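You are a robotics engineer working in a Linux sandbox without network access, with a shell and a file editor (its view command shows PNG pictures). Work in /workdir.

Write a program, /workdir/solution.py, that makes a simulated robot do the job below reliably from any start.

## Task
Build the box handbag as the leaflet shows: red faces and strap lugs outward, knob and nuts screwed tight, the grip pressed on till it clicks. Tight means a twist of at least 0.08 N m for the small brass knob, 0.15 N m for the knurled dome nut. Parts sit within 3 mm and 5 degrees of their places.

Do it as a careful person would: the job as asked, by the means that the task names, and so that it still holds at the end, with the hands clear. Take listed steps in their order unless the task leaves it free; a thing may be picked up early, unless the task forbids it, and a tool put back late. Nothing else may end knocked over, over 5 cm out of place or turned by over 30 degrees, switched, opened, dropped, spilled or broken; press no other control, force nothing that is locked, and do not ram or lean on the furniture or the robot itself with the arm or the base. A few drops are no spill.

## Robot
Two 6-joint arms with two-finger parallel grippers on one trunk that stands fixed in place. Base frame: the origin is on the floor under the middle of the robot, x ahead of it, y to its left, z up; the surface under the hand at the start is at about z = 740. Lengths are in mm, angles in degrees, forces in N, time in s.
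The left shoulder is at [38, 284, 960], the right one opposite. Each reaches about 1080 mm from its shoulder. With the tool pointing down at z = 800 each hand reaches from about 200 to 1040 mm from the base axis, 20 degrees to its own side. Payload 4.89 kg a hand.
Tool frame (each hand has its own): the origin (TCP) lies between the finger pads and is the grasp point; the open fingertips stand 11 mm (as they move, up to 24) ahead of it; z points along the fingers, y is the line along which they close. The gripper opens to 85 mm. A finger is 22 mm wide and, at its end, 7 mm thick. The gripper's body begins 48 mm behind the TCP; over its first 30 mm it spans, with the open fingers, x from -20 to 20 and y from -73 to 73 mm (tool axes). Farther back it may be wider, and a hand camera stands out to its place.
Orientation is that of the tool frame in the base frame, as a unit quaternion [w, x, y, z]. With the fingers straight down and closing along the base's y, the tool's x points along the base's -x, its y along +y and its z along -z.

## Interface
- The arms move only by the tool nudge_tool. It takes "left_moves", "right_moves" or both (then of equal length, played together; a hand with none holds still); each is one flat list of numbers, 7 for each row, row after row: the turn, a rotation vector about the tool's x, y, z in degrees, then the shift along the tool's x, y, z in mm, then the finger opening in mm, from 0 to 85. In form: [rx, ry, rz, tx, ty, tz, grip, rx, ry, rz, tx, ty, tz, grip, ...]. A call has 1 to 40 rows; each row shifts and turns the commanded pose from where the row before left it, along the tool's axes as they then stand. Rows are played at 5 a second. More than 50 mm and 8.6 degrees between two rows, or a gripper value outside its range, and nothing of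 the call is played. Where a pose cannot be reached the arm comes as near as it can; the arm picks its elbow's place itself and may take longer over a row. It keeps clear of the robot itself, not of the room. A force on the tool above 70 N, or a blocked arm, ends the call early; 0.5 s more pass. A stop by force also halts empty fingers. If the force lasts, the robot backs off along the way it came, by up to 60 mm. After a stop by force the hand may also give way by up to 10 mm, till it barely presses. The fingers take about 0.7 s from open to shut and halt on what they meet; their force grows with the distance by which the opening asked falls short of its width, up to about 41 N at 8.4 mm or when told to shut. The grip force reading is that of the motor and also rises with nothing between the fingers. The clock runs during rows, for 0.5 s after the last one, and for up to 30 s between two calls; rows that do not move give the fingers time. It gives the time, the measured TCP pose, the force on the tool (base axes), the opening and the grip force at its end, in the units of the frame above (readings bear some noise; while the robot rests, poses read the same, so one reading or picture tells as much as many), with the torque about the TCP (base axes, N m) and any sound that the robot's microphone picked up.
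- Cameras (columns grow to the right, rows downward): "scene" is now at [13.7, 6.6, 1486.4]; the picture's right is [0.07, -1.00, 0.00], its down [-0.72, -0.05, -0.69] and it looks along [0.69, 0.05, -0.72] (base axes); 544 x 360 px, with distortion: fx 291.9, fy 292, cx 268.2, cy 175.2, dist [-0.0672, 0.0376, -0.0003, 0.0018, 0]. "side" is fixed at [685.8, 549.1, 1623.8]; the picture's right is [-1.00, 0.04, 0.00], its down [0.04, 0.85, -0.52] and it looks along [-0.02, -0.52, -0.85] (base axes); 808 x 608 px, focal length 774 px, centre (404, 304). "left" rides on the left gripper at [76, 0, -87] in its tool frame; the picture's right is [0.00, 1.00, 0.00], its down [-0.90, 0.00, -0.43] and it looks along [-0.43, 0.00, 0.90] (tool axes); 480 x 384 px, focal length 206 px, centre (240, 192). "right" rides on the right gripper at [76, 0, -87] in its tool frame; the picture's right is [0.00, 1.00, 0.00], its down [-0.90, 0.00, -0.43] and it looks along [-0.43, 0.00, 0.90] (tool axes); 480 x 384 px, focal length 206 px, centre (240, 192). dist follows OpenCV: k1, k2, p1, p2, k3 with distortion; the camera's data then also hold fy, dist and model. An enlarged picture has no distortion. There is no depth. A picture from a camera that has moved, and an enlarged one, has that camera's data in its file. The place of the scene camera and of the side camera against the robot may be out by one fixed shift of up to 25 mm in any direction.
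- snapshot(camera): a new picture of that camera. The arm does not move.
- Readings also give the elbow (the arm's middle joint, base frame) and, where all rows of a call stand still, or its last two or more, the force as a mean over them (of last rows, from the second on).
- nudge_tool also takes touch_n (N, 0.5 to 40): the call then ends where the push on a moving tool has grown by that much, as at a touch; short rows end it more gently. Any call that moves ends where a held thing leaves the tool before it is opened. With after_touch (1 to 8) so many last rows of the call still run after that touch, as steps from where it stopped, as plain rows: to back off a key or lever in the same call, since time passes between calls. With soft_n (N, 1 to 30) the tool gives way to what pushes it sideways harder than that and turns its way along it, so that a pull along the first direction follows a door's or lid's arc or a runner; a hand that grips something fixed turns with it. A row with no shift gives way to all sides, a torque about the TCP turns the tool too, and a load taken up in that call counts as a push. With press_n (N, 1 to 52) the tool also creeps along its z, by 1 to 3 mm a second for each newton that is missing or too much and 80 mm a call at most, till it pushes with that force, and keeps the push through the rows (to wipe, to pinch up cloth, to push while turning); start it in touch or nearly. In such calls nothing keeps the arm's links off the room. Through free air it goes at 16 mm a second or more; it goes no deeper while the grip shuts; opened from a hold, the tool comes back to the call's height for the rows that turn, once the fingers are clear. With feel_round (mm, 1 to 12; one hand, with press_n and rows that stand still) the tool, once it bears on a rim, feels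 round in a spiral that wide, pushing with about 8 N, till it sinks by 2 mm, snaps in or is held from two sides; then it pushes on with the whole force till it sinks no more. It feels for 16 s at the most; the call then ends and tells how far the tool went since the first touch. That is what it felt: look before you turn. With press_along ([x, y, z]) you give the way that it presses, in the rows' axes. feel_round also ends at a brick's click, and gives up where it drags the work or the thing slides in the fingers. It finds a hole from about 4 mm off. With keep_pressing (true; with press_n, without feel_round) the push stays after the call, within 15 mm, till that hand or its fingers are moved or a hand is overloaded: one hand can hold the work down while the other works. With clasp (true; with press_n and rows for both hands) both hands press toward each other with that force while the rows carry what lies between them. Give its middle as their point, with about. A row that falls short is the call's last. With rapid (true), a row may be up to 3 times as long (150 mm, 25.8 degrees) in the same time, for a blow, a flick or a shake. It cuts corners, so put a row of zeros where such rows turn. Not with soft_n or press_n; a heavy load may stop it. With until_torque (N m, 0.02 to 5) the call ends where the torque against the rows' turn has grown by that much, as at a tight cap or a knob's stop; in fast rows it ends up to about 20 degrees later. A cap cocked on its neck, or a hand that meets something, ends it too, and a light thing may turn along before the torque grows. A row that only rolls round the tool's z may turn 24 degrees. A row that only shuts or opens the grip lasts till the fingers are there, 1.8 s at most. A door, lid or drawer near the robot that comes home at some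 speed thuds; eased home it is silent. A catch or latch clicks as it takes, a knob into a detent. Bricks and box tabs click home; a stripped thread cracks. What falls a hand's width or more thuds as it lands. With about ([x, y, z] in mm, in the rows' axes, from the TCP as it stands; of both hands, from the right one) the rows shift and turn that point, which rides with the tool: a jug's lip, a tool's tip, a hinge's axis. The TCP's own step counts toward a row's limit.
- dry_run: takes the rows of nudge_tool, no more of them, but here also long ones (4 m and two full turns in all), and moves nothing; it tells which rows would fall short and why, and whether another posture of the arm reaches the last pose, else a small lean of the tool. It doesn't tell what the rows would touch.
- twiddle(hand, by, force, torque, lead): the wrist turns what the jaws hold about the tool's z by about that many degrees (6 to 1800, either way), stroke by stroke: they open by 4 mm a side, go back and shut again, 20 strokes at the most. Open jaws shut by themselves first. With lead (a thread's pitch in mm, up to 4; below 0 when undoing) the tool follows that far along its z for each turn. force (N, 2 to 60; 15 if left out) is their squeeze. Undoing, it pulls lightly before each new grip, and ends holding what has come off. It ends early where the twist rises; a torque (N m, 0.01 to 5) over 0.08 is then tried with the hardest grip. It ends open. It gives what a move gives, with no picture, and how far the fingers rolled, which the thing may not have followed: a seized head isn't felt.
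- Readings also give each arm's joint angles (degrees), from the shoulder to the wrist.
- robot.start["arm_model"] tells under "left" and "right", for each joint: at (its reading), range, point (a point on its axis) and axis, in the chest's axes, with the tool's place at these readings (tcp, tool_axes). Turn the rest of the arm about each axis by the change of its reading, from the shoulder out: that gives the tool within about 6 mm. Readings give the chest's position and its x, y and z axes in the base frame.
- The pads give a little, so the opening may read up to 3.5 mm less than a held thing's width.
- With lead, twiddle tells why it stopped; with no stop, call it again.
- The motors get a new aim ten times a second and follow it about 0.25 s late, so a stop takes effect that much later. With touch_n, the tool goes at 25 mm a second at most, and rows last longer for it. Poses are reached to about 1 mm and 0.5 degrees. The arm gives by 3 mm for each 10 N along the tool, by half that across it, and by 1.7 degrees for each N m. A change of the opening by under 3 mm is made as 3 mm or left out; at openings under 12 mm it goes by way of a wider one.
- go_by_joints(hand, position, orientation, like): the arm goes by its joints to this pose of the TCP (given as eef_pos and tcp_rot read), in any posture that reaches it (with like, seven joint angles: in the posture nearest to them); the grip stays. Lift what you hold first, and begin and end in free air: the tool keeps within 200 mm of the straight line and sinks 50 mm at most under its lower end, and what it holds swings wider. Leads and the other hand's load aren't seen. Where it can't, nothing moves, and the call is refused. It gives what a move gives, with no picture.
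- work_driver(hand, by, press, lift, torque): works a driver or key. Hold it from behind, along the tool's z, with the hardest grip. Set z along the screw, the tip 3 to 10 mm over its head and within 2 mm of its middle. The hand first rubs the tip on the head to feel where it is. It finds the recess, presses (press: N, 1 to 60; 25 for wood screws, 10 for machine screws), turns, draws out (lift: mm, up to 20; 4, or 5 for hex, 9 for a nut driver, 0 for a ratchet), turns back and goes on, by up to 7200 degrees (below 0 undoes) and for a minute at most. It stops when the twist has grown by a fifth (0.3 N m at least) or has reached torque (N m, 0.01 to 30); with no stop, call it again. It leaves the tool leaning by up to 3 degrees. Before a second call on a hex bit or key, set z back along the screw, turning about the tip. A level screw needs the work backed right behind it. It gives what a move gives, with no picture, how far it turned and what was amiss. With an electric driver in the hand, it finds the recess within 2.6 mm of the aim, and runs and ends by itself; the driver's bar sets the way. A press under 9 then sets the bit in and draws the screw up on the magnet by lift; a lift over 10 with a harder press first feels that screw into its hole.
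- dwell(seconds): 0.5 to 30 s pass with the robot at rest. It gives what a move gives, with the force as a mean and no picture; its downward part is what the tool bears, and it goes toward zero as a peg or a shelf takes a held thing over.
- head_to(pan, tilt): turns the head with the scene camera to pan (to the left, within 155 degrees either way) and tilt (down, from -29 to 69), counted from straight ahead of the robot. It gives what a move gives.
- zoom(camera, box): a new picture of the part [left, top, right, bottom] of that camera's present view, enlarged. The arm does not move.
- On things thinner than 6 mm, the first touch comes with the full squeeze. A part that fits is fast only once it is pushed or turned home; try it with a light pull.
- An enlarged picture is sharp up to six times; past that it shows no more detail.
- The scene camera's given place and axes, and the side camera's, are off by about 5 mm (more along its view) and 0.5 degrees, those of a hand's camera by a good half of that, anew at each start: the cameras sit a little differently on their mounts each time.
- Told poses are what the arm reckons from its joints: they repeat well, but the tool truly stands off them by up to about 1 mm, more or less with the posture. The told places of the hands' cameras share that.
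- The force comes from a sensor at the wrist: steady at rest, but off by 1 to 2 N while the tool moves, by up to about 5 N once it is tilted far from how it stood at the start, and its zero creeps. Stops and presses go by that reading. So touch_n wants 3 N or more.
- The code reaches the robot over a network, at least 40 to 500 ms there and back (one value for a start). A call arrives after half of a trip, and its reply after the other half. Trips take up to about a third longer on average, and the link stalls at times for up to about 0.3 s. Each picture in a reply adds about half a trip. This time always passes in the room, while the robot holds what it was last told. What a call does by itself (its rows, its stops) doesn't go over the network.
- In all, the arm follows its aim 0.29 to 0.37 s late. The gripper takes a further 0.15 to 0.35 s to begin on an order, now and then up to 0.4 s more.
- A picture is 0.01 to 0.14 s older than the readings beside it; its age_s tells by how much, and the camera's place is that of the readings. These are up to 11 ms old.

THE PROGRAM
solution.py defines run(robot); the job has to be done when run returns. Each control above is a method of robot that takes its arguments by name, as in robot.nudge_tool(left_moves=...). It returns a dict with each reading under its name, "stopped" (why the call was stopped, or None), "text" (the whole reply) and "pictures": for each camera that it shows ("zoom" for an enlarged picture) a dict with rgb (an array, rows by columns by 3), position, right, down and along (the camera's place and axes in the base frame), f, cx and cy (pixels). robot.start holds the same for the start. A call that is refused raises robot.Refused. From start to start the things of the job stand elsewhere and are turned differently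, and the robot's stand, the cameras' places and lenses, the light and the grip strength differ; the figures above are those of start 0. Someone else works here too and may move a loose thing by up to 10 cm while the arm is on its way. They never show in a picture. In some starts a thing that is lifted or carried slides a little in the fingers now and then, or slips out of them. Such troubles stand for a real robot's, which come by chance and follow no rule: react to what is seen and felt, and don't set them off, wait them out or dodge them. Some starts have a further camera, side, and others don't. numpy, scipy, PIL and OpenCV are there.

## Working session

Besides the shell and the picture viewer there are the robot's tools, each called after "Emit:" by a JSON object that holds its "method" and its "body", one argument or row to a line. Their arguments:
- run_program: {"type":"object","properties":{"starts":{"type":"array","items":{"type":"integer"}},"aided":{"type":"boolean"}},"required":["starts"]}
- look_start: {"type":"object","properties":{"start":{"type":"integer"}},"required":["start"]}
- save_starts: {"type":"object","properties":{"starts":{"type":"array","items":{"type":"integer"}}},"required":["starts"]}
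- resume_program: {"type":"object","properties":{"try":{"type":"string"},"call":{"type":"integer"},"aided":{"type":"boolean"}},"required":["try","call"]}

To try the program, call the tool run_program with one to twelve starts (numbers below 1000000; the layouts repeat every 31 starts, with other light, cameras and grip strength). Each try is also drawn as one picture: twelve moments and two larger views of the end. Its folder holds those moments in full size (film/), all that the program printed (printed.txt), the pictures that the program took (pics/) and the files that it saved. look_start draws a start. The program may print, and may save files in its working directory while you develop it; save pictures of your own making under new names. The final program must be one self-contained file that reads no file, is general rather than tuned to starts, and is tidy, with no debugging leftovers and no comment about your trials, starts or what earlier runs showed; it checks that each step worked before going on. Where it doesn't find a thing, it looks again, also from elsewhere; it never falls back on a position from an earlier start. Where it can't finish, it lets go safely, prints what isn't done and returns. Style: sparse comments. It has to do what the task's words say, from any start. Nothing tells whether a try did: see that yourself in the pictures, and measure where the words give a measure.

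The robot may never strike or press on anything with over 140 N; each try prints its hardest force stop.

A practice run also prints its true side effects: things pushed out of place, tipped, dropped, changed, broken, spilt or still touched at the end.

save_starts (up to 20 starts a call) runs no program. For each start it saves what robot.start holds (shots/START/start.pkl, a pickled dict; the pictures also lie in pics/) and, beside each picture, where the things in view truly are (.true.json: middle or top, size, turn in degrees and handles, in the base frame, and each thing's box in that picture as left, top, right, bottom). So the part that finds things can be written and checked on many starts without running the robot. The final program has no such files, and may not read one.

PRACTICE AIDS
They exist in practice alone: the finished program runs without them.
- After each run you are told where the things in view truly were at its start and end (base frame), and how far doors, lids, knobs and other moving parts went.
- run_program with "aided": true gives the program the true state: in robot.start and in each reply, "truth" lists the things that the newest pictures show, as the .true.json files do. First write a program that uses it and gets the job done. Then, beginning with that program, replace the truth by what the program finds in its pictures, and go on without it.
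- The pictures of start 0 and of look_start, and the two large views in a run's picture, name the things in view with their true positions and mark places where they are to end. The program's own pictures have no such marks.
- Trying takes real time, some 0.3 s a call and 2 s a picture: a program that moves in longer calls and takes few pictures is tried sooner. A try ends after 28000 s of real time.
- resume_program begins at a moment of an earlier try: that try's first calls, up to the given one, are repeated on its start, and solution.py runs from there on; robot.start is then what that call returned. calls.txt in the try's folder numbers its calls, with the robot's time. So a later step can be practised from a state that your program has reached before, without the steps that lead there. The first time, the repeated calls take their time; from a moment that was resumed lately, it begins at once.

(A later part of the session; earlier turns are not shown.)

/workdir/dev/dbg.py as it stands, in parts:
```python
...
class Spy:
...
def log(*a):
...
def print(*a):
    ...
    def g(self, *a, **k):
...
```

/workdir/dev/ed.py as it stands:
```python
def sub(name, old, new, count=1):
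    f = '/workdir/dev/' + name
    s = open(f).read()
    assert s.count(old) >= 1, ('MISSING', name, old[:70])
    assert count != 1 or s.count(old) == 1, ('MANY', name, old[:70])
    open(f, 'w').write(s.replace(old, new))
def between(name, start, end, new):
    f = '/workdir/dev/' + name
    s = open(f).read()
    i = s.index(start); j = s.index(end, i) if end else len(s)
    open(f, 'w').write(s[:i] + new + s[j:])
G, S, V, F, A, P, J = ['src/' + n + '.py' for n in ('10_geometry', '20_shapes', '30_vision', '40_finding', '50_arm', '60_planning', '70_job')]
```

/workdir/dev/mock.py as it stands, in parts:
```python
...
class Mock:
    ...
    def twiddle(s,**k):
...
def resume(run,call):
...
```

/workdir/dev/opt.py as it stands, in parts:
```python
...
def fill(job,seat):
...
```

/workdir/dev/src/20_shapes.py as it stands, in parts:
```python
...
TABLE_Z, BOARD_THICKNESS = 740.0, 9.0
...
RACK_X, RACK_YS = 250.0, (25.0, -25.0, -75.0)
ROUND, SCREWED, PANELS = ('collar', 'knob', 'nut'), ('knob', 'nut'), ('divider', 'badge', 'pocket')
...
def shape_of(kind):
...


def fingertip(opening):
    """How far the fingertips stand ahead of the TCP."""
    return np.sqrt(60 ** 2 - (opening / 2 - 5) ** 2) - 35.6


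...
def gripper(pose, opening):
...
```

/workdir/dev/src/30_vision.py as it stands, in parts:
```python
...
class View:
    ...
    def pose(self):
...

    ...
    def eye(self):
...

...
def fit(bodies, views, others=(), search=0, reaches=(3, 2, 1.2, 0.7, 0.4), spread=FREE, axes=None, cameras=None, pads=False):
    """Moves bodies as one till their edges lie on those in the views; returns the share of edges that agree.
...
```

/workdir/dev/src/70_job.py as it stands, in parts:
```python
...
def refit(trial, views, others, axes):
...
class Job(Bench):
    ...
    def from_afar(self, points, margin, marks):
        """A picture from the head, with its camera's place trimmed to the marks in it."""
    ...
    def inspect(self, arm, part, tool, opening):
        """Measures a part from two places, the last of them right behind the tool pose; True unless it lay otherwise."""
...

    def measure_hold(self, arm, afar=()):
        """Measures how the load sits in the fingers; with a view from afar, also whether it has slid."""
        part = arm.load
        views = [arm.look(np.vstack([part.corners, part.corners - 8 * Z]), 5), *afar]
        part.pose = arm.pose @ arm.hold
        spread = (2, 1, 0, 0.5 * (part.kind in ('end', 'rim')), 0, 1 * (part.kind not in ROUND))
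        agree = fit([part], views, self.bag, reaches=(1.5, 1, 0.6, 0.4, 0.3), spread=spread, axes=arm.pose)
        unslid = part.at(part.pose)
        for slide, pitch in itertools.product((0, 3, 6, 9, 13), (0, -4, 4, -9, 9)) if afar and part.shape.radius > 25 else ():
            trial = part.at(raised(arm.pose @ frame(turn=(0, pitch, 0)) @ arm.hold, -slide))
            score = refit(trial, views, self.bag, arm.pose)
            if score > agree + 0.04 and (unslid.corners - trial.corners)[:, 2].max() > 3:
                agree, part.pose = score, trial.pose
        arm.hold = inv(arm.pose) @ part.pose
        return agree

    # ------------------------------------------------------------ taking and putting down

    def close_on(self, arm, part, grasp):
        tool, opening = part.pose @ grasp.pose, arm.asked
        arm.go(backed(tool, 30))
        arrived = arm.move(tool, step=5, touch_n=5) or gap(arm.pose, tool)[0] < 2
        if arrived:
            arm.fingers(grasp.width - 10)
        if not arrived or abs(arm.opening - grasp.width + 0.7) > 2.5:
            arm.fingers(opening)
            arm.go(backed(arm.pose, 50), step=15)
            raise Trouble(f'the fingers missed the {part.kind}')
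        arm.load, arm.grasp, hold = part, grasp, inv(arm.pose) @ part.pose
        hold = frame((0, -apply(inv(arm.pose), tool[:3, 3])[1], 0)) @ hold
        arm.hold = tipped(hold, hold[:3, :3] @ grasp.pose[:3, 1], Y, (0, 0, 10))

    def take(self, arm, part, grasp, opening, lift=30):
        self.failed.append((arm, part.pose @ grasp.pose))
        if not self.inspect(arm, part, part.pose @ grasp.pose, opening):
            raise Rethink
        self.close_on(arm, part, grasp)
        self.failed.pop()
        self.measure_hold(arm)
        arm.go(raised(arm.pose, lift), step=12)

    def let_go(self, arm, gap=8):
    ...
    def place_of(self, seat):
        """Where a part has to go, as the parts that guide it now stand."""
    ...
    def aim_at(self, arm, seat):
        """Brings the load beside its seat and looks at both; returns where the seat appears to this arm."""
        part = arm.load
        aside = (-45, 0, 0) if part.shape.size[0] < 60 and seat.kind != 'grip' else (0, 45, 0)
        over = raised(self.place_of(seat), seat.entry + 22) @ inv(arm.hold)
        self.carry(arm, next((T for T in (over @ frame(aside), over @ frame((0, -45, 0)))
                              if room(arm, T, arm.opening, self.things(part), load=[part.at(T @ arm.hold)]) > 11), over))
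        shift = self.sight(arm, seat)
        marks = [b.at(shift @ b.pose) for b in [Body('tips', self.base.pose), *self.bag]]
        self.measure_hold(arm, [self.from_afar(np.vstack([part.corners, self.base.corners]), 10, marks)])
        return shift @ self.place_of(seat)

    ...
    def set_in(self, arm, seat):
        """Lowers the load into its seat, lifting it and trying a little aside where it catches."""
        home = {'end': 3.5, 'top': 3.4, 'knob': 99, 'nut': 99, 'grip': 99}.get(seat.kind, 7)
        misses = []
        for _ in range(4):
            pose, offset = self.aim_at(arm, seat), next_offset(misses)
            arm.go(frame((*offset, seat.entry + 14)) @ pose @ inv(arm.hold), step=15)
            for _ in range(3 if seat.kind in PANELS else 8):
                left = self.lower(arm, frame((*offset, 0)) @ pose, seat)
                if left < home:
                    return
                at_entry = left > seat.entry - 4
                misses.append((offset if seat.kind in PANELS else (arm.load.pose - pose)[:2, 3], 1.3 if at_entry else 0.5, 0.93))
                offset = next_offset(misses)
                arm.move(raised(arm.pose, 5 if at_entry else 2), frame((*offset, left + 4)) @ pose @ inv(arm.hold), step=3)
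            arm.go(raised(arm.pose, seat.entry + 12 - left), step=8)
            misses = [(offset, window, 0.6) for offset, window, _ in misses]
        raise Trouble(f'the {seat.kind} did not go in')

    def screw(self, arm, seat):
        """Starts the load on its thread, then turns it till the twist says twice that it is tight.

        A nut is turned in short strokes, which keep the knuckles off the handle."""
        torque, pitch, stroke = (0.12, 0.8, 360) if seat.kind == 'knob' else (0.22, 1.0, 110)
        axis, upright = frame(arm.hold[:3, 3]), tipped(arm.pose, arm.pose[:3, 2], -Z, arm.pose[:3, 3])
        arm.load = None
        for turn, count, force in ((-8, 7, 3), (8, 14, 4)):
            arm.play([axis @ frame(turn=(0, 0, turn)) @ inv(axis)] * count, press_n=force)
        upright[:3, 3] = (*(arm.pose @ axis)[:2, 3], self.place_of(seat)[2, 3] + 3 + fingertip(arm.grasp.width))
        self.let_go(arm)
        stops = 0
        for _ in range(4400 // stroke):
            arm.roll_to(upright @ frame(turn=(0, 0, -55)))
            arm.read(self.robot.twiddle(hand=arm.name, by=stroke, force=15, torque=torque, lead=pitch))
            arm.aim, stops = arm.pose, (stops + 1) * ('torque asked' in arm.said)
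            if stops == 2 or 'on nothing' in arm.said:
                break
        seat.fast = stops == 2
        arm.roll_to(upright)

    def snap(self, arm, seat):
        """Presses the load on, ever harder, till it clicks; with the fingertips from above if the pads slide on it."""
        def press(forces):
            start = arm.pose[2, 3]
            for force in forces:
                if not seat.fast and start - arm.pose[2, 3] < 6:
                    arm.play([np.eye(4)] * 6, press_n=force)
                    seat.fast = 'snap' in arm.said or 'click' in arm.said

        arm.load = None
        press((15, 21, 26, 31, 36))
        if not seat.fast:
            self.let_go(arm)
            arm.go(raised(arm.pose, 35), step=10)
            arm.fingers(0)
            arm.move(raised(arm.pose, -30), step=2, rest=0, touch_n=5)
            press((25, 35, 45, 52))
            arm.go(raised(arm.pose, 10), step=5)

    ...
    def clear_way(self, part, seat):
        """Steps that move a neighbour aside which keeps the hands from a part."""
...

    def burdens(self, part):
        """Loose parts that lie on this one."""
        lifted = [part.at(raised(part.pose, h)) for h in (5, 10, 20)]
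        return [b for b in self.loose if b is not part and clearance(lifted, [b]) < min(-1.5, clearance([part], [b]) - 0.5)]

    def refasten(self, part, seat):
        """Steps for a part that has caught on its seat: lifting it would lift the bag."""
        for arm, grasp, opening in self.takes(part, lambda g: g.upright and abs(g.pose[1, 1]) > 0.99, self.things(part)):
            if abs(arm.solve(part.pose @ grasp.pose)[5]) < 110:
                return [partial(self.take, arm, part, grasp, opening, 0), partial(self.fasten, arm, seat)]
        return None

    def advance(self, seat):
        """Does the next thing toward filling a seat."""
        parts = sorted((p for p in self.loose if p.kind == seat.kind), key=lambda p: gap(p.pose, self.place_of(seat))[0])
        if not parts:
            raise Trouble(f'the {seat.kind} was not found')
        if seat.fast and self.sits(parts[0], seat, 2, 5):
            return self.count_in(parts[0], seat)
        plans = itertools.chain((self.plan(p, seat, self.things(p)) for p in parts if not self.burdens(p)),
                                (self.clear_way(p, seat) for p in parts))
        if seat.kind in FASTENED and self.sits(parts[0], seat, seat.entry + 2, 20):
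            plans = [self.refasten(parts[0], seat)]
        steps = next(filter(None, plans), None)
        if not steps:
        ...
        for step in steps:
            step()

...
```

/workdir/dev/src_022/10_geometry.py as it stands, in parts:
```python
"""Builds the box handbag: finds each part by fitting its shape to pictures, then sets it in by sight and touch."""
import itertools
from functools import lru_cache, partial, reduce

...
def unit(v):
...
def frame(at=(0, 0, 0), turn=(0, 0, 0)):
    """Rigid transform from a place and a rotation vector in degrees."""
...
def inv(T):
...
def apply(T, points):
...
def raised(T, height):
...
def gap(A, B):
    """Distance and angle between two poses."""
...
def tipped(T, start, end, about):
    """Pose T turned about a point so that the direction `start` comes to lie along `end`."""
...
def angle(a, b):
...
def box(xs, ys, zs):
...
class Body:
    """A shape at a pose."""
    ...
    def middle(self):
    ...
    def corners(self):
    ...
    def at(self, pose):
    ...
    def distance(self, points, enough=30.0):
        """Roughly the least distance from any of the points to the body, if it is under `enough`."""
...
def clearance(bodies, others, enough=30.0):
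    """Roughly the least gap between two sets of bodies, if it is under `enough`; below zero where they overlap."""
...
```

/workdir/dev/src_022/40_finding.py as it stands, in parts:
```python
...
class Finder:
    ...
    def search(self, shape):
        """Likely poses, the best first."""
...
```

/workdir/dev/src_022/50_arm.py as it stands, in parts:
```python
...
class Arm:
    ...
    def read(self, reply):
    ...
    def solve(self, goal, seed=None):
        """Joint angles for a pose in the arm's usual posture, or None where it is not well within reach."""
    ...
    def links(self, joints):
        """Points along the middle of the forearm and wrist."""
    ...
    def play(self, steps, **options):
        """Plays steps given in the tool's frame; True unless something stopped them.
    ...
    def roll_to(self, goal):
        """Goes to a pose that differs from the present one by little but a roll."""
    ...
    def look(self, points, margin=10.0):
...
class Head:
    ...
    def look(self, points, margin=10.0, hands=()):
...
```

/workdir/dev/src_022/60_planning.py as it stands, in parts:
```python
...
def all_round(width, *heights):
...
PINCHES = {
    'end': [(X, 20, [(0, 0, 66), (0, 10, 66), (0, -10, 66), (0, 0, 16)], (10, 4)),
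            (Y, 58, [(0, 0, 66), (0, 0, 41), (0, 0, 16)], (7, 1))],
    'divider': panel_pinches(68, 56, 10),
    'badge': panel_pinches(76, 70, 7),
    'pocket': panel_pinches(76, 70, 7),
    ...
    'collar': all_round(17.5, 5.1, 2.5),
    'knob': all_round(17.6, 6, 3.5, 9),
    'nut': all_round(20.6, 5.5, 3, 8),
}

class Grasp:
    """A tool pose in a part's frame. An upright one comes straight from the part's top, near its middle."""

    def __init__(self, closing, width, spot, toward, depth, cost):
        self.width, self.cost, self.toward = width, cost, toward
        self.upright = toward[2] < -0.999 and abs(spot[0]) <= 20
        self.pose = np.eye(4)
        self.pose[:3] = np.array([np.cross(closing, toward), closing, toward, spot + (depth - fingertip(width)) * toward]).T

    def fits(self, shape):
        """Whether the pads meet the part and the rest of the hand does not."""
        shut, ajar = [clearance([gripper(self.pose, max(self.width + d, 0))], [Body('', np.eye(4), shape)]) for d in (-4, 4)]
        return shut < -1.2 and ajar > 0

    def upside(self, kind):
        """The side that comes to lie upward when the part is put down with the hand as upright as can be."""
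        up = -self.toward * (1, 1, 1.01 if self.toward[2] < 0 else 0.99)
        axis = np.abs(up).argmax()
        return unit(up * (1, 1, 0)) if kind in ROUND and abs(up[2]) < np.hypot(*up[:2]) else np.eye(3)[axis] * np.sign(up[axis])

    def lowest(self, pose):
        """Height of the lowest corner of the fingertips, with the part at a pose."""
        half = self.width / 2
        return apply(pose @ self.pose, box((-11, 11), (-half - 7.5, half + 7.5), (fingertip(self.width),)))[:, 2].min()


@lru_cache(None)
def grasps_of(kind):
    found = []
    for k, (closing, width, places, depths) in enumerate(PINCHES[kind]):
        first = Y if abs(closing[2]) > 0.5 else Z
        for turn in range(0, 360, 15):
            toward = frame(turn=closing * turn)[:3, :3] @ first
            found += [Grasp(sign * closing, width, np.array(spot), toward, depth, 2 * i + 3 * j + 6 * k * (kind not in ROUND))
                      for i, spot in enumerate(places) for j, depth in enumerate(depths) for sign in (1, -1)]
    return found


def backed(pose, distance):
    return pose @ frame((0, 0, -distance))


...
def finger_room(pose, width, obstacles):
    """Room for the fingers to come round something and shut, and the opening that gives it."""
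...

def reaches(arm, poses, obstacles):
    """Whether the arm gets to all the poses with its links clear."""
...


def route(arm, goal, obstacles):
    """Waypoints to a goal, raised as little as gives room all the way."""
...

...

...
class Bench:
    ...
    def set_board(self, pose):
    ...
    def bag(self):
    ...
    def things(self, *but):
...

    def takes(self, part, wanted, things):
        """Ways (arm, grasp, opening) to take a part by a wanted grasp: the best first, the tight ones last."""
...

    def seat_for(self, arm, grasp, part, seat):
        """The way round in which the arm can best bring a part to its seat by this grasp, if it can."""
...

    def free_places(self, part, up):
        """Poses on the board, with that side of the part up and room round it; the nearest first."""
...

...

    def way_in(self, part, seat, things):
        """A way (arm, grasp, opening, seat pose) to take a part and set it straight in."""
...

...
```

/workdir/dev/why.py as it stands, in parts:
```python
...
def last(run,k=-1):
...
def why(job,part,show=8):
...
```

```bash
cd /workdir; cat > dev/x.py <<'E'
import glob,re
for f in sorted(glob.glob('runs/02[012]*/log.txt')):
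    L=open(f).read().split('\n'); kind=None
    for i,l in enumerate(L):
        m=re.search(r'DO mount (\w+) (\w+)',l)
        if m: arm,kind=m.groups()
        if '] lower ' in l and kind in('nut','knob','grip'):
            v=float(l.split()[-1]); z=lambda s:float(re.search(r'\[([-\d., ]+)\] F',s).group(1).split(',')[2])
            fz=lambda s:re.search(r'F \[([-\d., ]+)\]',s).group(1)
            z0=z(L[i-1]); nx=[x for x in L[i+1:i+4] if 'press_n' in x]
            tw=[]
            for x in L[i+1:]:
                if 'seated' in x or 'SAY' in x: res=x.split('] ')[1][:14]; break
                if 'twidd' in x: tw.append(x)
            print(f[5:-8],arm,kind,v,'F',fz(L[i-1]),'|',[(round(z(x)-z0+v,1),fz(x)) for x in nx[:2]],len(tw),res)
E
python3 dev/x.py
```

```text
021_start0 right knob 3.5 F 0.2, 0.1, 0.1 | [(2.6, '0.9, 0.4, 2.3'), (2.3, '0.5, 0.1, 4.7')] 2 FIT198 seated 
021_start0 left nut 7.71 F -0.9, 0.2, 1.7 | [(7.2, '-0.2, -0.4, 1.4'), (6.1, '0.0, 1.1, 3.7')] 20 FIT327 seated 
021_start0 left nut 5.6 F 0.0, 0.6, 1.6 | [(4.9, '-0.7, 0.9, 2.7'), (4.6, '1.6, 0.0, 4.6')] 19 FIT361 seated 
021_start0 left grip 2.0 F -0.4, 0.8, 2.0 | [(1.8, '-1.4, -1.9, 14.6'), (0.9, '-2.0, -3.0, 27.1')] 0 FIT377 seated 
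021_start0 left grip 6.89 F -0.6, -0.1, -6.4 | [(6.2, '-1.0, -5.1, 6.1'), (2.8, '-2.0, -13.1, 19.3')] 0 FIT393 seated 
021_start0 left grip 7.77 F -0.2, 0.4, -5.8 | [(7.6, '-0.3, -2.4, 7.0'), (7.4, '1.5, -1.5, 18.6')] 0 FIT409 seated 
021_start3 left knob 3.8 F 0.2, -0.1, 0.4 | [(2.5, '-0.2, 0.7, 2.2'), (2.2, '0.0, -1.4, 4.0')] 3 FIT151 seated 
021_start3 right nut 7.51 F 0.6, -0.2, -0.1 | [(6.4, '1.5, 0.6, 1.6'), (6.0, '-1.2, 1.1, 4.3')] 20 FIT281 seated 
021_start3 left nut 5.53 F -0.5, -1.3, 0.3 | [(4.5, '-1.4, -1.6, 3.4'), (4.1, '0.7, -1.8, 4.5')] 19 FIT299 seated 
021_start3 right grip 3.88 F 0.2, -1.2, 1.0 | [(3.4, '-1.2, -2.1, 14.1'), (1.9, '-2.0, -6.0, 27.1')] 0 FIT315 seated 
021_start3 left grip 6.97 F 0.1, -0.8, -8.2 | [(6.8, '-2.8, 3.4, 8.1'), (6.7, '-4.9, 3.8, 19.7')] 0 FIT331 seated 
021_start8 left knob 2.32 F 0.5, 0.6, 0.5 | [(1.7, '-0.1, -0.7, 2.8'), (1.0, '-0.3, 0.5, 4.9')] 2 SAY row 1 step
022_start1 right knob 3.8 F 0.2, 0.1, 0.4 | [(3.0, '-1.6, 0.7, 1.0'), (2.6, '-0.9, -0.8, 2.9')] 7 FIT163 seated 
022_start1 right nut 5.5 F -0.1, 2.5, 0.2 | [(4.4, '1.3, -0.1, 2.3'), (4.1, '-0.9, -0.9, 2.4')] 21 FIT267 seated 
022_start1 right nut 6.2 F 0.4, 0.0, -0.3 | [(4.8, '-1.7, -1.2, 0.1'), (4.4, '-1.4, -1.5, 5.0')] 20 FIT300 seated 
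022_start1 right grip 1.9 F 0.4, -1.6, 0.2 | [(0.5, '-2.5, -5.7, 14.6')] 0 FIT317 seated 
022_start10 left knob 4.5 F -0.3, -0.3, 1.2 | [(10.3, '0.2, 0.5, -0.1'), (10.2, '-1.9, -1.1, 3.9')] 7 FIT141 seated 
022_start10 left nut 6.8 F -1.2, -0.8, -1.2 | [(6.0, '-1.8, -0.2, 1.8'), (5.6, '-3.0, 3.8, 4.8')] 21 FIT284 seated 
022_start10 left nut 8.6 F -0.4, 1.6, -0.2 | [(8.7, '-1.6, 1.2, 2.9'), (8.6, '-0.7, 0.0, 3.7')] 40 FIT303 seated 
022_start10 right nut 5.6 F 0.0, -0.3, 2.0 | [(4.9, '0.5, -0.7, 1.3'), (4.8, '3.0, -1.4, 3.7')] 20 FIT336 seated 
022_start10 right grip 3.83 F 0.4, -0.6, 1.9 | [(3.0, '-1.2, -1.5, 14.2'), (1.9, '-2.7, -2.5, 20.9')] 0 FIT353 seated 
022_start13 left knob 4.0 F 0.4, -0.8, 1.4 | [(3.4, '2.2, -1.6, 2.8'), (2.9, '0.7, 3.6, 4.8')] 7 FIT148 seated 
022_start13 left nut 5.9 F -0.2, -0.4, 0.8 | [(4.8, '1.9, 0.7, 2.2'), (4.5, '-1.1, 2.6, 4.7')] 20 FIT304 seated 
022_start13 right nut 7.52 F -0.2, 0.8, 0.3 | [(6.5, '0.5, 0.0, 2.2'), (6.2, '-0.1, 0.4, 2.1')] 20 FIT323 seated 
022_start13 left grip 1.9 F -0.1, 0.2, 0.5 | [(1.6, '-1.6, 3.4, 14.5'), (0.8, '-3.2, 4.0, 21.5')] 0 FIT340 seated 
022_start18 right knob 3.7 F 0.8, 0.8, 0.5 | [(2.7, '-0.4, 1.3, 2.9'), (2.4, '0.0, 1.2, 3.4')] 7 FIT142 seated 
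022_start2 left knob 4.98 F -0.4, 0.0, 0.7 | [(4.0, '-0.2, -0.2, 2.7'), (3.7, '-0.2, 0.2, 4.8')] 7 FIT138 seated 
022_start2 left nut 8.43 F -1.2, 0.4, 0.9 | [(7.3, '-0.4, 0.7, 0.5'), (7.2, '-2.7, 0.9, 4.7')] 20 FIT243 seated 
022_start2 right nut 7.19 F 0.6, -0.6, -0.5 | [(5.5, '-0.6, -0.6, 1.8'), (5.3, '-0.7, -1.1, 4.6')] 20 FIT262 seated 
022_start2 left grip 2.0 F -1.5, 1.5, 1.5 | [(1.8, '-3.3, 2.3, 14.5'), (1.7, '-4.2, 3.0, 20.2')] 0 FIT279 seated 
022_start6 right knob 3.9 F 0.7, -0.2, 0.2 | [(3.3, '3.1, -0.2, 2.9'), (2.6, '2.1, -0.1, 2.1')] 7 FIT139 seated 
022_start6 left nut 5.8 F 1.6, -0.1, -0.1 | [(4.8, '0.2, 0.6, 1.5'), (4.5, '0.3, 0.9, 4.0')] 20 FIT269 seated 
022_start6 right nut 7.11 F 1.8, 1.1, -0.4 | [(5.8, '1.0, 0.2, 2.5'), (5.6, '2.6, 0.0, 2.0')] 20 FIT288 seated 
022_start6 right grip 1.8 F -0.2, 0.2, 0.1 | [(0.8, '-2.7, -1.0, 15.7')] 0 FIT305 seated 
022_start8 left knob 5.42 F -0.6, 0.0, 1.0 | [(4.6, '-0.4, 0.7, 2.6'), (4.2, '-1.0, 0.7, 2.9')] 7 FIT155 seated 
022_start8 left nut 5.8 F -0.8, 0.1, 0.9 | [(4.5, '-0.3, 0.3, 2.7'), (4.4, '-0.4, 0.5, 2.6')] 20 FIT276 seated 
022_start8 right nut 7.89 F -0.3, -0.2, 0.2 | [(6.6, '0.4, -0.2, 2.4'), (6.1, '0.6, -0.2, 3.7')] 20 FIT304 seated 
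022_start8 left grip 1.9 F 0.4, 0.4, 0.2 | [(0.6, '1.3, 4.4, 14.4')] 0 FIT321 seated 
```

```bash
cd /workdir; awk '/\[80[0-9] |\[81[0-9] |\[82[0-2] /' runs/022_start10/log.txt | cut -c1-420 | tail -32; echo; grep -n "twidd" runs/022_start2/log.txt | cut -c1-480 | awk 'NR<8 || NR%6==0' | head -24
```

```text
[800 1497 w3656 c246]   nudge l 3 {'touch_n': 6} [620.2, -86.5, 911.5] F [0.0, 0.9, -0.3] T [-0.11, -0.03, 0.02] w 20.8 j -58.5 
[801 1499 w3659 c246]   nudge l 9 {'touch_n': 6} [620.1, -86.5, 907.4] F [-0.4, 1.6, -0.2] T [-0.16, -0.1, 0.02] w 20.8 j -58.6 stopped in row 6 (left hand): the force on the tool changed by as much as was asked; the commanded pose now lies on the row's line, as far along as the tool got
[801 1499 w3659 c246] lower 8.6
[802 1501 w3667 c246]   nudge l 7 {'press_n': 3} [619.1, -86.3, 907.5] F [-1.6, 1.2, 2.9] T [-0.14, 0.0, 0.01] w 20.8 j -2.8 
[803 1505 w3680 c246]   nudge l 14 {'press_n': 4} [620.8, -87.5, 907.4] F [-0.7, 0.0, 3.7] T [-0.08, -0.08, 0.03] w 20.8 j -114.7 
[804 1507 w3685 c246]   nudge l 3  [620.7, -87.5, 907.5] F [-0.4, 0.6, -0.9] T [-0.07, -0.09, 0.02] w 28.9 j -114.8 heard: thud
[805 1509 w3687 c246]   nudge l 6  [620.8, -87.4, 905.6] F [-0.5, 0.5, 0.1] T [-0.05, -0.09, 0.01] w 28.9 j -3.7 
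[806 1510 w3688 c246]   nudge l 4  [619.5, -87.3, 900.3] F [-0.3, 0.9, 0.1] T [-0.12, -0.06, 0.02] w 28.9 j -3.8 
[807 1518 w3709 c246]   twidd l 0 {'by': 110, 'force': 15, 'torque': 0.22, 'lead': 1.0} [619.5, -87.8, 900.2] F [-0.2, 0.7, -0.2] T [-0.08, -0.06, 0.02] w 12.7 j -113.9 fingers rolled: 110.0 strokes: 2
[808 1520 w3711 c246]   nudge l 6  [619.5, -87.8, 900.1] F [0.5, 0.2, -0.2] T [-0.01, 0.05, 0.02] w 28.9 j -3.5 
[809 1522 w3712 c246]   nudge l 3  [619.5, -87.8, 900.1] F [0.5, 0.4, -0.1] T [-0.04, 0.06, 0.02] w 28.9 j -3.4 
[810 1530 w3734 c246]   twidd l 0 {'by': 110, 'force': 15, 'torque': 0.22, 'lead': 1.0} [619.9, -87.8, 900.0] F [-0.4, 0.9, 0.1] T [-0.12, -0.08, 0.02] w 12.7 j -113.5 fingers rolled: 110.0 strokes: 2
[811 1532 w3735 c246]   nudge l 6  [619.6, -87.7, 899.3] F [-0.1, 0.6, -0.2] T [-0.07, -0.05, 0.01] w 28.9 j -3.8 
[812 1533 w3736 c246]   nudge l 3  [619.6, -87.7, 899.3] F [0.0, 0.7, -0.1] T [-0.09, -0.03, 0.0] w 28.9 j -3.8 
[813 1541 w3757 c246]   twidd l 0 {'by': 110, 'force': 15, 'torque': 0.22, 'lead': 1.0} [620.3, -87.7, 900.1] F [-0.6, 0.5, -0.5] T [-0.06, -0.11, 0.01] w 12.7 j -113.7 fingers rolled: 110.0 strokes: 2
[814 1543 w3758 c246]   nudge l 6  [620.3, -87.7, 899.4] F [-0.4, 1.1, -0.8] T [-0.14, -0.08, 0.01] w 28.9 j -3.8 
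[815 1544 w3759 c246]   nudge l 3  [620.3, -87.6, 899.5] F [-0.4, 1.0, -0.7] T [-0.13, -0.09, 0.01] w 28.9 j -3.9 
[816 1553 w3782 c246]   twidd l 0 {'by': 110, 'force': 15, 'torque': 0.22, 'lead': 1.0} [620.1, -87.9, 899.5] F [0.0, 0.4, -0.2] T [-0.04, -0.03, 0.0] w 12.7 j -113.5 fingers rolled: 110.0 strokes: 2
[817 1554 w3783 c246]   nudge l 6  [620.2, -87.9, 899.6] F [-0.6, 0.8, -0.5] T [-0.1, -0.11, 0.02] w 28.9 j -3.6 
[818 1556 w3784 c246]   nudge l 3  [619.0, -87.8, 900.7] F [-0.4, 0.1, -0.8] T [0.0, -0.08, 0.0] w 28.9 j -3.7 
[819 1564 w3806 c246]   twidd l 0 {'by': 110, 'force': 15, 'torque': 0.22, 'lead': 1.0} [620.1, -87.6, 900.6] F [-0.3, 0.6, 0.0] T [-0.07, -0.07, 0.01] w 12.7 j -114.0 fingers rolled: 110.0 strokes: 2
[820 1566 w3808 c246]   nudge l 6  [620.2, -87.6, 900.5] F [0.0, 0.3, -0.3] T [-0.01, -0.02, 0.01] w 28.9 j -3.5 
[821 1567 w3808 c246]   nudge l 3  [620.2, -87.5, 900.3] F [0.2, 0.5, -0.3] T [-0.04, 0.0, 0.0] w 28.9 j -3.7 
[822 1575 w3830 c246]   twidd l 0 {'by': 110, 'force': 15, 'torque': 0.22, 'lead': 1.0} [620.2, -87.9, 899.5] F [-0.1, 0.8, -0.6] T [-0.1, -0.05, 0.01] w 12.7 j -113.6 fingers rolled: 110.0 strokes: 2

353:[305 625 w1530 c178]   twidd l 0 {'by': 360, 'force': 15, 'torque': 0.12, 'lead': 0.8} [618.8, -0.6, 888.3] F [-0.3, 0.3, 0.2] T [-0.01, -0.08, 0.01] w 26.4 j -129.2 fingers rolled: 360.0 strokes: 3
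356:[308 649 w1591 c178]   twidd l 0 {'by': 360, 'force': 15, 'torque': 0.12, 'lead': 0.8} [619.6, -1.0, 887.2] F [-1.1, 0.4, -0.2] T [-0.04, -0.16, 0.01] w 26.4 j -129.8 fingers rolled: 360.0 strokes: 3
359:[311 674 w1656 c178]   twidd l 0 {'by': 360, 'force': 15, 'torque': 0.12, 'lead': 0.8} [619.6, 0.5, 887.9] F [-0.6, -0.3, -0.3] T [0.07, -0.11, 0.01] w 26.4 j -129.4 fingers rolled: 360.0 strokes: 3
362:[314 700 w1724 c178]   twidd l 0 {'by': 360, 'force': 15, 'torque': 0.12, 'lead': 0.8} [620.2, 0.5, 887.1] F [-0.9, 0.4, -0.3] T [-0.03, -0.14, 0.02] w 26.4 j -129.6 fingers rolled: 360.0 strokes: 3
365:[317 724 w1788 c178]   twidd l 0 {'by': 360, 'force': 15, 'torque': 0.12, 'lead': 0.8} [619.7, -0.3, 887.7] F [-1.1, 0.1, -0.2] T [-0.01, -0.16, 0.01] w 26.4 j -128.8 fingers rolled: 360.0 strokes: 3
368:[320 756 w1866 c178]   twidd l 0 {'by': 360, 'force': 15, 'torque': 0.12, 'lead': 0.8} [619.9, 0.1, 888.1] F [-1.0, 0.1, 0.0] T [-0.01, -0.15, 0.01] w 26.9 j 38.7 fingers rolled: 243.0 strokes: 4 stopped: the twist at the wrist rose to the torque asked for
371:[323 771 w1901 c178]   twidd l 0 {'by': 360, 'force': 15, 'torque': 0.12, 'lead': 0.8} [619.8, 0.0, 888.1] F [-1.3, 0.8, -0.1] T [-0.1, -0.19, 0.0] w 26.4 j 47.5 fingers rolled: 0.0 strokes: 2 stopped: the twist at the wrist rose to the torque asked for
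645:[543 1185 w2636 c203]   twidd l 0 {'by': 110, 'force': 15, 'torque': 0.22, 'lead': 1.0} [620.5, 87.9, 899.5] F [-0.8, 0.6, 0.0] T [-0.07, -0.13, 0.0] w 31.3 j -127.4 fingers rolled: 110.0 strokes: 2
663:[561 1257 w2936 c203]   twidd l 0 {'by': 110, 'force': 15, 'torque': 0.22, 'lead': 1.0} [619.8, 87.6, 900.3] F [-1.2, 0.8, -0.2] T [-0.09, -0.2, -0.02] w 31.3 j -127.4 fingers rolled: 110.0 strokes: 2
681:[579 1330 w3326 c204]   twidd l 0 {'by': 110, 'force': 15, 'torque': 0.22, 'lead': 1.0} [619.2, 87.7, 900.1] F [-1.2, 0.7, 0.2] T [-0.07, -0.19, -0.01] w 31.3 j -127.5 fingers rolled: 110.0 strokes: 2
742:[626 1468 w3621 c207]   twidd r 0 {'by': 110, 'force': 15, 'torque': 0.22, 'lead': 1.0} [619.5, -87.1, 900.2] F [0.3, -0.9, -1.3] T [0.15, 0.05, -0.02] w 31.6 j -15.4 fingers rolled: 110.0 strokes: 2
760:[644 1542 w3778 c207]   twidd r 0 {'by': 110, 'force': 15, 'torque': 0.22, 'lead': 1.0} [620.5, -87.0, 900.2] F [-0.2, -1.0, -0.2] T [0.16, -0.02, 0.01] w 31.3 j -15.3 fingers rolled: 110.0 strokes: 2
778:[662 1614 w3955 c207]   twidd r 0 {'by': 110, 'force': 15, 'torque': 0.22, 'lead': 1.0} [620.0, -87.2, 900.4] F [0.0, -0.5, -0.1] T [0.09, 0.0, 0.0] w 31.3 j -15.3 fingers rolled: 110.0 strokes: 2
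```

```bash
cd /workdir; export OMP_NUM_THREADS=1 OPENBLAS_NUM_THREADS=1; cat dev/opt.py; python3 -c "import mujoco" ; python3 -c "import pybullet"; cat > dev/x.py <<'E'
exec(open('/workdir/dev/ed.py').read())
# C: deeper, no shallow spots
sub(S,'''    """How far the fingertips stand ahead of the TCP."""
    return np.sqrt(60 ** 2 - (opening / 2 - 5) ** 2) - 35.6''','''    """How far the pads grip ahead of the TCP."""
    return np.sqrt(60 ** 2 - (opening / 2 - 5) ** 2) - 36.8''')
sub(P,"all_round(17.6, 6, 3.5, 9)","all_round(17.6, 6, 3.5)")
sub(P,"all_round(20.6, 5.5, 3, 8)","all_round(20.6, 5.5, 3)")
sub(J,"or gap(arm.pose, tool)[0] < 2\n","or gap(arm.pose, tool)[0] < 3\n")
# E: sideways hold from the hand's camera alone
between(J,'    def measure_hold(self','    # ------------------------------------------------------------ taking','''    def measure_hold(self, arm, afar=None):
        """Measures how the load sits in the fingers; with a view from afar, also whether it has slid."""
        part = arm.load
        close = arm.look(np.vstack([part.corners, part.corners - 8 * Z]), 5)
        part.pose = arm.pose @ arm.hold
        sideways = (1, 0, 0.5 * (part.kind in ('end', 'rim')), 0, 1 * (part.kind not in ROUND))
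        options = dict(others=self.bag, reaches=(1.5, 1, 0.6, 0.4, 0.3), axes=arm.pose)
        if afar:
            agree = fit([part], [close, afar], spread=(2, *sideways), **options)
            unslid = part.at(part.pose)
            for slide, pitch in itertools.product((0, 3, 6, 9, 13), (0, -4, 4, -9, 9)) if part.shape.radius > 25 else ():
                trial = part.at(raised(arm.pose @ frame(turn=(0, pitch, 0)) @ arm.hold, -slide))
                score = refit(trial, [close, afar], self.bag, arm.pose)
                if score > agree + 0.04 and (unslid.corners - trial.corners)[:, 2].max() > 3:
                    agree, part.pose = score, trial.pose
        agree = fit([part], [close], spread=(0 if afar else 2, *sideways), **options)
        arm.hold = inv(arm.pose) @ part.pose
        return agree

''')
sub(J,"self.measure_hold(arm, [self.from_afar(np.vstack([part.corners, self.base.corners]), 10, marks)])","self.measure_hold(arm, self.from_afar(np.vstack([part.corners, self.base.corners]), 10, marks))")
# D: a screwed part that misses its thread
sub(J,'''        home = {'end': 3.5, 'top': 3.4, 'knob': 99, 'nut': 99, 'grip': 99}.get(seat.kind, 7)''','''        home = {'end': 3.5, 'top': 3.4, 'knob': 5.6, 'nut': 7.6, 'grip': 99}.get(seat.kind, 7)''')
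sub(J,'''                if left < home:
                    return
''','''                sunk = self.twist(arm, -56, 3) if seat.kind in SCREWED else 0
                if left - sunk < home or sunk > 0.4 and left < seat.entry + 1.5:
                    return
''')
between(J,'    def screw(self','    def snap(self','''    def twist(self, arm, turn, force):
        """Turns the load about its own axis while pressing it down; returns how far it sank."""
        axis, start = frame(arm.hold[:3, 3]), arm.pose[2, 3]
        arm.play([axis @ frame(turn=(0, 0, 8 * np.sign(turn))) @ inv(axis)] * (abs(turn) // 8), press_n=force)
        return start - arm.pose[2, 3]

    def screw(self, arm, seat):
        """Starts the load on its thread, then turns it till the twist says twice that it is tight.

        A nut is turned in short strokes, which keep the knuckles off the handle."""
        torque, pitch, stroke = (0.12, 0.8, 360) if seat.kind == 'knob' else (0.22, 1.0, 110)
        arm.load, width, stops = None, arm.grasp.width, 0
        self.twist(arm, 112, 4)
        upright = self.place_of(seat) @ arm.grasp.pose
        upright[:3, 3] = (*(arm.pose @ arm.hold)[:2, 3], self.place_of(seat)[2, 3] + 3.5 + fingertip(width))
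        self.let_go(arm)
        for _ in range(4400 // stroke):
            arm.roll_to(upright @ frame(turn=(0, 0, -55)))
            arm.read(self.robot.twiddle(hand=arm.name, by=stroke, force=15, torque=torque, lead=pitch))
            arm.aim, stops = arm.pose, (stops + 1) * ('torque asked' in arm.said)
            if stops == 2 or 'on nothing' in arm.said or arm.opening < width - 2:
                break
        seat.fast = stops == 2
        arm.roll_to(upright)

''')
between(J,'    def refasten(self','    def advance(self','''    def refasten(self, part, seat):
        """Steps for a part that has caught on its seat: lifting it would lift the bag."""
        seat.pose = min(seat.poses, key=lambda pose: gap(self.base.pose @ pose, part.pose)[1])
        for arm, grasp, opening in self.takes(part, lambda g: g.upright and abs(g.pose[1, 1]) > 0.99, self.things(part)):
            if abs(arm.solve(part.pose @ grasp.pose)[5]) < 110:
                back = [partial(self.twist, arm, -56, 3)] * (seat.kind in SCREWED)
                return [partial(self.take, arm, part, grasp, opening, 0), *back, partial(self.fasten, arm, seat)]
        return None

''')
E
python3 dev/x.py; python3 - <<'E'
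exec(open('/workdir/dev/mock.py').read())
r,job=resume('runs/022_start10',784 if 0 else sorted(pickle.load(open('runs/022_start10/states.pkl','rb')))[-1])
print(job.arms[0].range)
E
```

```text
exec(open('/workdir/dev/off.py').read())
import time
src=open('/workdir/dev/dbg.py').read()
exec(src[src.index('NAMES ='):src.index('def save')])
class R: pass
def mkjob(s):
    r=R(); r.start=pickle.load(open(f'/workdir/shots/{s}/start.pkl','rb'))
    T={}
    for f in glob.glob(f'/workdir/shots/{s}/pics/*.true.json'):
        d=json.load(open(f)); d=d if isinstance(d,list) else d['things']
        for t in d: T[(t['name'],tuple(t['centre']))]=t
    T=list(T.values())
    job=Job(r)
    d = [t['centre'] for t in T if t['name'] == 'cream divider'][0]
    B = frame((d[0] - 25, d[1] - 250, 749), (0, 0, 90))
    job.board, job.base = Body('board', B), Body('base', B)
    job.leaflet = Body('leaflet', frame((d[0] - 25 + 205, d[1] - 280, 740)))
    job.loose = [from_truth(t) for t in T if t['name'] in NAMES]
    return job,T
class Fake:
    def __init__(self,start): self.start=start
def execute(job,steps,seat,out):
    for st in steps:
        n=st.func.__name__;a=st.args
        if n=='take': part=a[1];out.append(f'{a[0].name[0]}{angle((part.pose@a[2].pose)[:3,2],-Z):.0f}')
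        if n=='hand_over': out.append('H')
        if n=='put_down': part.pose=a[1];out.append('P:'+part.kind)
        if n=='mount': seat.pose=a[2];job.loose.remove(part);seat.body=part.at(job.place_of(seat))
def fill(job,seat):
    out=[];t=time.time()
    for _ in range(5):
        parts=sorted((p for p in job.loose if p.kind==seat.kind),key=lambda p:gap(p.pose,job.place_of(seat))[0])
        plans=itertools.chain((job.plan(p,seat,job.things(p)) for p in parts if not job.burdens(p)),(job.clear_way(p,seat) for p in parts))
        steps=next(filter(None,plans),None)
        if not steps: out.append('FAIL'+str([(p.middle-job.base.pose[:3,3]).round() for p in parts]));break
        execute(job,steps,seat,out)
        if seat.body: break
    if not seat.body: seat.body=Body(seat.kind,job.place_of(seat))
    return out,time.time()-t
def one(s):
    job,T=mkjob(s); res=[]
    for seat in job.seats:
        out,t=fill(job,seat)
        if len(out)>1 or 'FAIL' in out[0] or t>4: res.append(f'{seat.kind}[{" ".join(out)} {t:.0f}s]')
    return s,*res
if __name__=='__main__':
    from multiprocessing import Pool
    for r in Pool(2).imap(one,range(20)): print(*r)
[[-170.  170.]
 [ -95.  112.]
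 [   2.  164.]
 [ -66.  273.]
 [-170.  170.]
 [-175.  175.]]Traceback (most recent call last):
  File "<string>", line 1, in <module>
    import pybullet
ModuleNotFoundError: No module named 'pybullet'
```

```bash
cd /workdir; export OMP_NUM_THREADS=1 OPENBLAS_NUM_THREADS=1; cat > dev/x.py <<'E'
exec(open('/workdir/dev/ed.py').read())
sub(G,"import itertools\n","import copy\nimport itertools\n")
between(P,'class Grasp:','def backed(','''class Grasp:
    """A tool pose in a part's frame. An upright one comes straight from the part's top, near its middle."""

    def __init__(self, closing, width, spot, toward, depth, cost):
        self.width, self.cost, self.toward = width, cost, toward
        self.upright = toward[2] < -0.999 and abs(spot[0]) <= 20
        self.pose = self.approach = np.eye(4)
        self.pose[:3] = np.array([np.cross(closing, toward), closing, toward, spot + (depth - fingertip(width)) * toward]).T

    def askew(self, turn):
        """The same grasp with the hand coming turned; the part falls in line as the fingers shut."""
        other, pads = copy.copy(self), frame((0, 0, fingertip(self.width) - 5))
        other.approach = self.pose @ pads @ frame(turn=turn) @ inv(pads)
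        other.upright, other.cost = False, self.cost + np.linalg.norm(turn) / 2
        return other

    def fits(self, shape, opening):
        """Whether the hand gets round the part, and then the pads meet it and the rest does not."""
        hands = (gripper(self.pose, max(self.width - 4, 0)), gripper(self.pose, self.width + 4), gripper(self.approach, opening))
        shut, ajar, coming = [clearance([hand], [Body('', np.eye(4), shape)]) for hand in hands]
        return shut < -1.2 and ajar > 0 and coming > 1.5 * (self.approach is not self.pose)

    def lowest(self, pose):
        """Height of the lowest corner of the fingertips, with the hand at a pose."""
        half = self.width / 2
        return apply(pose, box((-11, 11), (-half - 7.5, half + 7.5), (fingertip(self.width),)))[:, 2].min()

    def upside(self, kind):
        """The side that comes to lie upward when the part is put down with the hand as upright as can be."""
        return resting_side(kind, -self.toward * (1, 1, 1.01 if self.toward[2] < 0 else 0.99))


def resting_side(kind, up):
    """The nearest to a direction in a part that can point upward with the part at rest."""
    axis = np.abs(up).argmax()
    return unit(up * (1, 1, 0)) if kind in ROUND and abs(up[2]) < np.hypot(*up[:2]) else np.eye(3)[axis] * np.sign(up[axis])


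@lru_cache(None)
def grasps_of(kind):
    found = []
    for k, (closing, width, places, depths) in enumerate(PINCHES[kind]):
        first = Y if abs(closing[2]) > 0.5 else Z
        for turn in range(0, 360, 15):
            toward = frame(turn=closing * turn)[:3, :3] @ first
            found += [Grasp(sign * closing, width, np.array(spot), toward, depth, 2 * i + 3 * j + 6 * k * (kind not in ROUND))
                      for i, spot in enumerate(places) for j, depth in enumerate(depths) for sign in (1, -1)]
    return found


def odd_grasps(kind, count=6000):
    """Random grasps for a part that lies awkwardly: the usual ones and any between opposite faces, taken askew."""
    shape, random = shape_of(kind), np.random.default_rng()
    apart = shape.face[:, None] - shape.face
    width = (apart * shape.normal[:, None]).sum(axis=2)
    opposite = (shape.normal @ shape.normal.T < -0.98) & (width > 3) & (width < 77) & ((apart ** 2).sum(axis=2) < width ** 2 + 9)
    found = list(random.choice(grasps_of(kind), count))
    for i, j in random.choice(np.argwhere(opposite), count):
        spot, toward = (shape.face[i] + shape.face[j]) / 2, unit(np.cross(shape.normal[i], random.normal(size=3)))
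        depth, lever = random.uniform(2.5, 9), np.linalg.norm(spot - shape.middle)
        found.append(Grasp(shape.normal[i], width[i, j], spot, toward, depth, 9 - depth + lever / 6))
    return [grasp.askew(random.uniform(-1, 1, 3) * (24, 7, 12) * random.random() ** 0.5) for grasp in found]


''')
between(P,'    def takes(self','    def seat_for(','''    def takes(self, part, wanted, things, grasps=None):
        """Ways (arm, grasp, opening) to take a part by a wanted grasp: the best first, the tight ones last."""
        ways, tight = [], []
        for grasp in filter(wanted, grasps or grasps_of(part.kind)):
            tool = part.pose @ grasp.approach
            if tool[2, 2] < (-0.5 if grasps else -0.64) and grasp.lowest(tool) > TABLE_Z + 0.9:
                ways.append((grasp.cost + angle(tool[:3, 2], -Z) / 10 + 20 * abs(tool[2, 1]), grasp, tool))
        for _, grasp, tool in sorted(ways, key=lambda way: way[0]):
            space, opening = finger_room(tool, grasp.width, things)
            if space > 1 and grasp.fits(part.shape, opening):
                for arm in sorted(self.arms, key=lambda arm: -arm.side * part.middle[1]):
                    failures = sum(by is arm and np.less(gap(T, tool), (25, 20)).all() for by, T in self.failed)
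                    if failures < 2 and reaches(arm, tool, things):
                        if space > 4.5:
                            yield arm, grasp, opening
                        else:
                            tight.append((-space, arm, grasp, opening))
        yield from (way[1:] for way in sorted(tight, key=lambda way: round(way[0])))

''')
between(P,'def reaches(','def route(','''def reaches(arm, tool, obstacles):
    """Whether the arm gets to a tool pose, and back and up from it, with its links clear."""
    postures = (arm.solve(pose) for pose in (tool, backed(tool, 65), raised(tool, 40)))
    return all(j is not None and all(b.distance(arm.links(j), 100) > 60 for b in obstacles) for j in postures)


''')
between(P,'    def free_places(self','    def way_in(','''    def free_places(self, part, up, arm):
        """Poses on the board or beside it, with that side of the part up and room round it; the handiest first."""
        if part.kind in PANELS and up[2] > 0.5:
            places = [self.board.pose @ frame((RACK_X, y, 0), (0, 0, yaw)) for y in RACK_YS for yaw in (0, 180)]
            yield from (T for T in places if clearance([part.at(T)], [b for b in self.loose if b is not part]) > 12)
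            return
        lying = tipped(np.eye(4), up, Z, (0, 0, 0)) @ frame(-part.shape.middle)
        lying = raised(lying, -apply(lying, part.shape.corners)[:, 2].min())
        around = [Body('fittings', self.board.pose), self.leaflet] + [b for b in self.loose if b is not part]
        grid = [self.board.pose @ frame((x, y, -BOARD_THICKNESS * (abs(x) > 380)))
                for x in range(-510, 511, 30) for y in range(-80, 171, 30)]
        grid.sort(key=lambda T: np.linalg.norm(T[:3, 3] - part.middle) + 0.5 * abs(T[1, 3] - 100 * arm.side) + 2 * max(T[0, 3], 650))
        for margin, place in itertools.product((29, 12), grid):
            for yaw in range(0, 360, 45):
                body = part.at(place @ frame(turn=(0, 0, yaw)) @ lying)
                x, y, z = apply(inv(self.board.pose), body.corners).T
                level = (np.abs(x) < 360 if z.min() > -1 else np.abs(x) > 400).all() and (np.abs(y - 45) < 140).all()
                if level and clearance([body], around) > margin and clearance([body], self.bag, 80) > 45 + margin:
                    yield body.pose

    def place_for(self, arm, grasp, part, up, good=lambda: True):
        """Where the arm can put the part down with that side up, and `good` holds once it lies there."""
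        things, origin, tries = self.things(part), part.pose, 0
        for pose in itertools.islice(self.free_places(part, up, arm), 240):
            drop = max(0, part.at(pose).corners[:, 2].min() + 1.3 - grasp.lowest(pose @ grasp.pose))
            if drop > (12 if grasp.approach is not grasp.pose else 8 if part.kind in ROUND else 4.5) or tries > 12:
                break
            tool = raised(pose, drop) @ grasp.pose
            if finger_room(tool, grasp.width, things)[0] > 4.5 and reaches(arm, tool, things):
                part.pose, tries = pose, tries + 1
                fine, part.pose = good(), origin
                if fine:
                    return pose
        return None

''')
sub(J,"tool, opening = part.pose @ grasp.pose, arm.asked","tool, opening = part.pose @ grasp.approach, arm.asked")
sub(J,"hold[:3, :3] @ grasp.pose[:3, 1], Y, (0, 0, 10))","hold[:3, :3] @ grasp.pose[:3, 1], Y, (0, 0, fingertip(grasp.width) - 5))")
sub(J,'''        self.failed.append((arm, part.pose @ grasp.pose))
        if not self.inspect(arm, part, part.pose @ grasp.pose, opening):''','''        self.failed.append((arm, part.pose @ grasp.approach))
        if not self.inspect(arm, part, part.pose @ grasp.approach, opening):''')
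sub(J,'''    def burdens(self''','''    def rescue(self, part):
        """Steps that bring a part out into the open by whatever grasp there is."""
        sides = (resting_side(part.kind, part.pose[2, :3]), part.pose[2, :3])
        for arm, grasp, opening in itertools.islice(self.takes(part, None, self.things(part), odd_grasps(part.kind)), 30):
            for up in (sides[0], grasp.upside(part.kind), sides[1]):
                if (pose := self.place_for(arm, grasp, part, up)) is not None:
                    return [partial(self.take, arm, part, grasp, opening), partial(self.put_down, arm, pose)]
        return None

    def burdens(self''')
sub(J,'''                                (self.clear_way(p, seat) for p in parts))''','''                                (self.clear_way(p, seat) for p in parts),
                                (self.rescue(b) for p in parts for b in [*self.burdens(p), p]))''')
sub('opt.py',"job.board, job.base = Body('board', B), Body('base', B)","job.set_board(B)")
sub('opt.py',"(job.clear_way(p,seat) for p in parts))","(job.clear_way(p,seat) for p in parts),(out.append('R') or job.rescue(b) for p in parts for b in [*job.burdens(p),p]))")
E
python3 dev/x.py; cat > dev/x.py <<'E'
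exec(open('/workdir/dev/why.py').read().split("if __name__")[0])
exec('def execute'+open('/workdir/dev/opt.py').read().split("def execute")[1].split('def one')[0])
for run in ('022_start4','022_start5','022_start16','022_start18'):
    job=last('runs/'+run); seat=next(s for s in job.seats if not s.body)
    print(run,seat.kind,fill(job,seat),flush=True)
E
python3 dev/x.py
```

```text
022_start4 end (['l31', 'P:end', 'l45', 'P:end', 'l0'], 1.6507844924926758)
022_start5 rim (['R', 'r20', 'P:rim', 'r0'], 5.66689133644104)
022_start16 rim (['l31', 'P:rim', 'l0'], 2.7070651054382324)
022_start18 handle (['R', 'r53', 'P:handle', 'r0'], 7.478423833847046)
```

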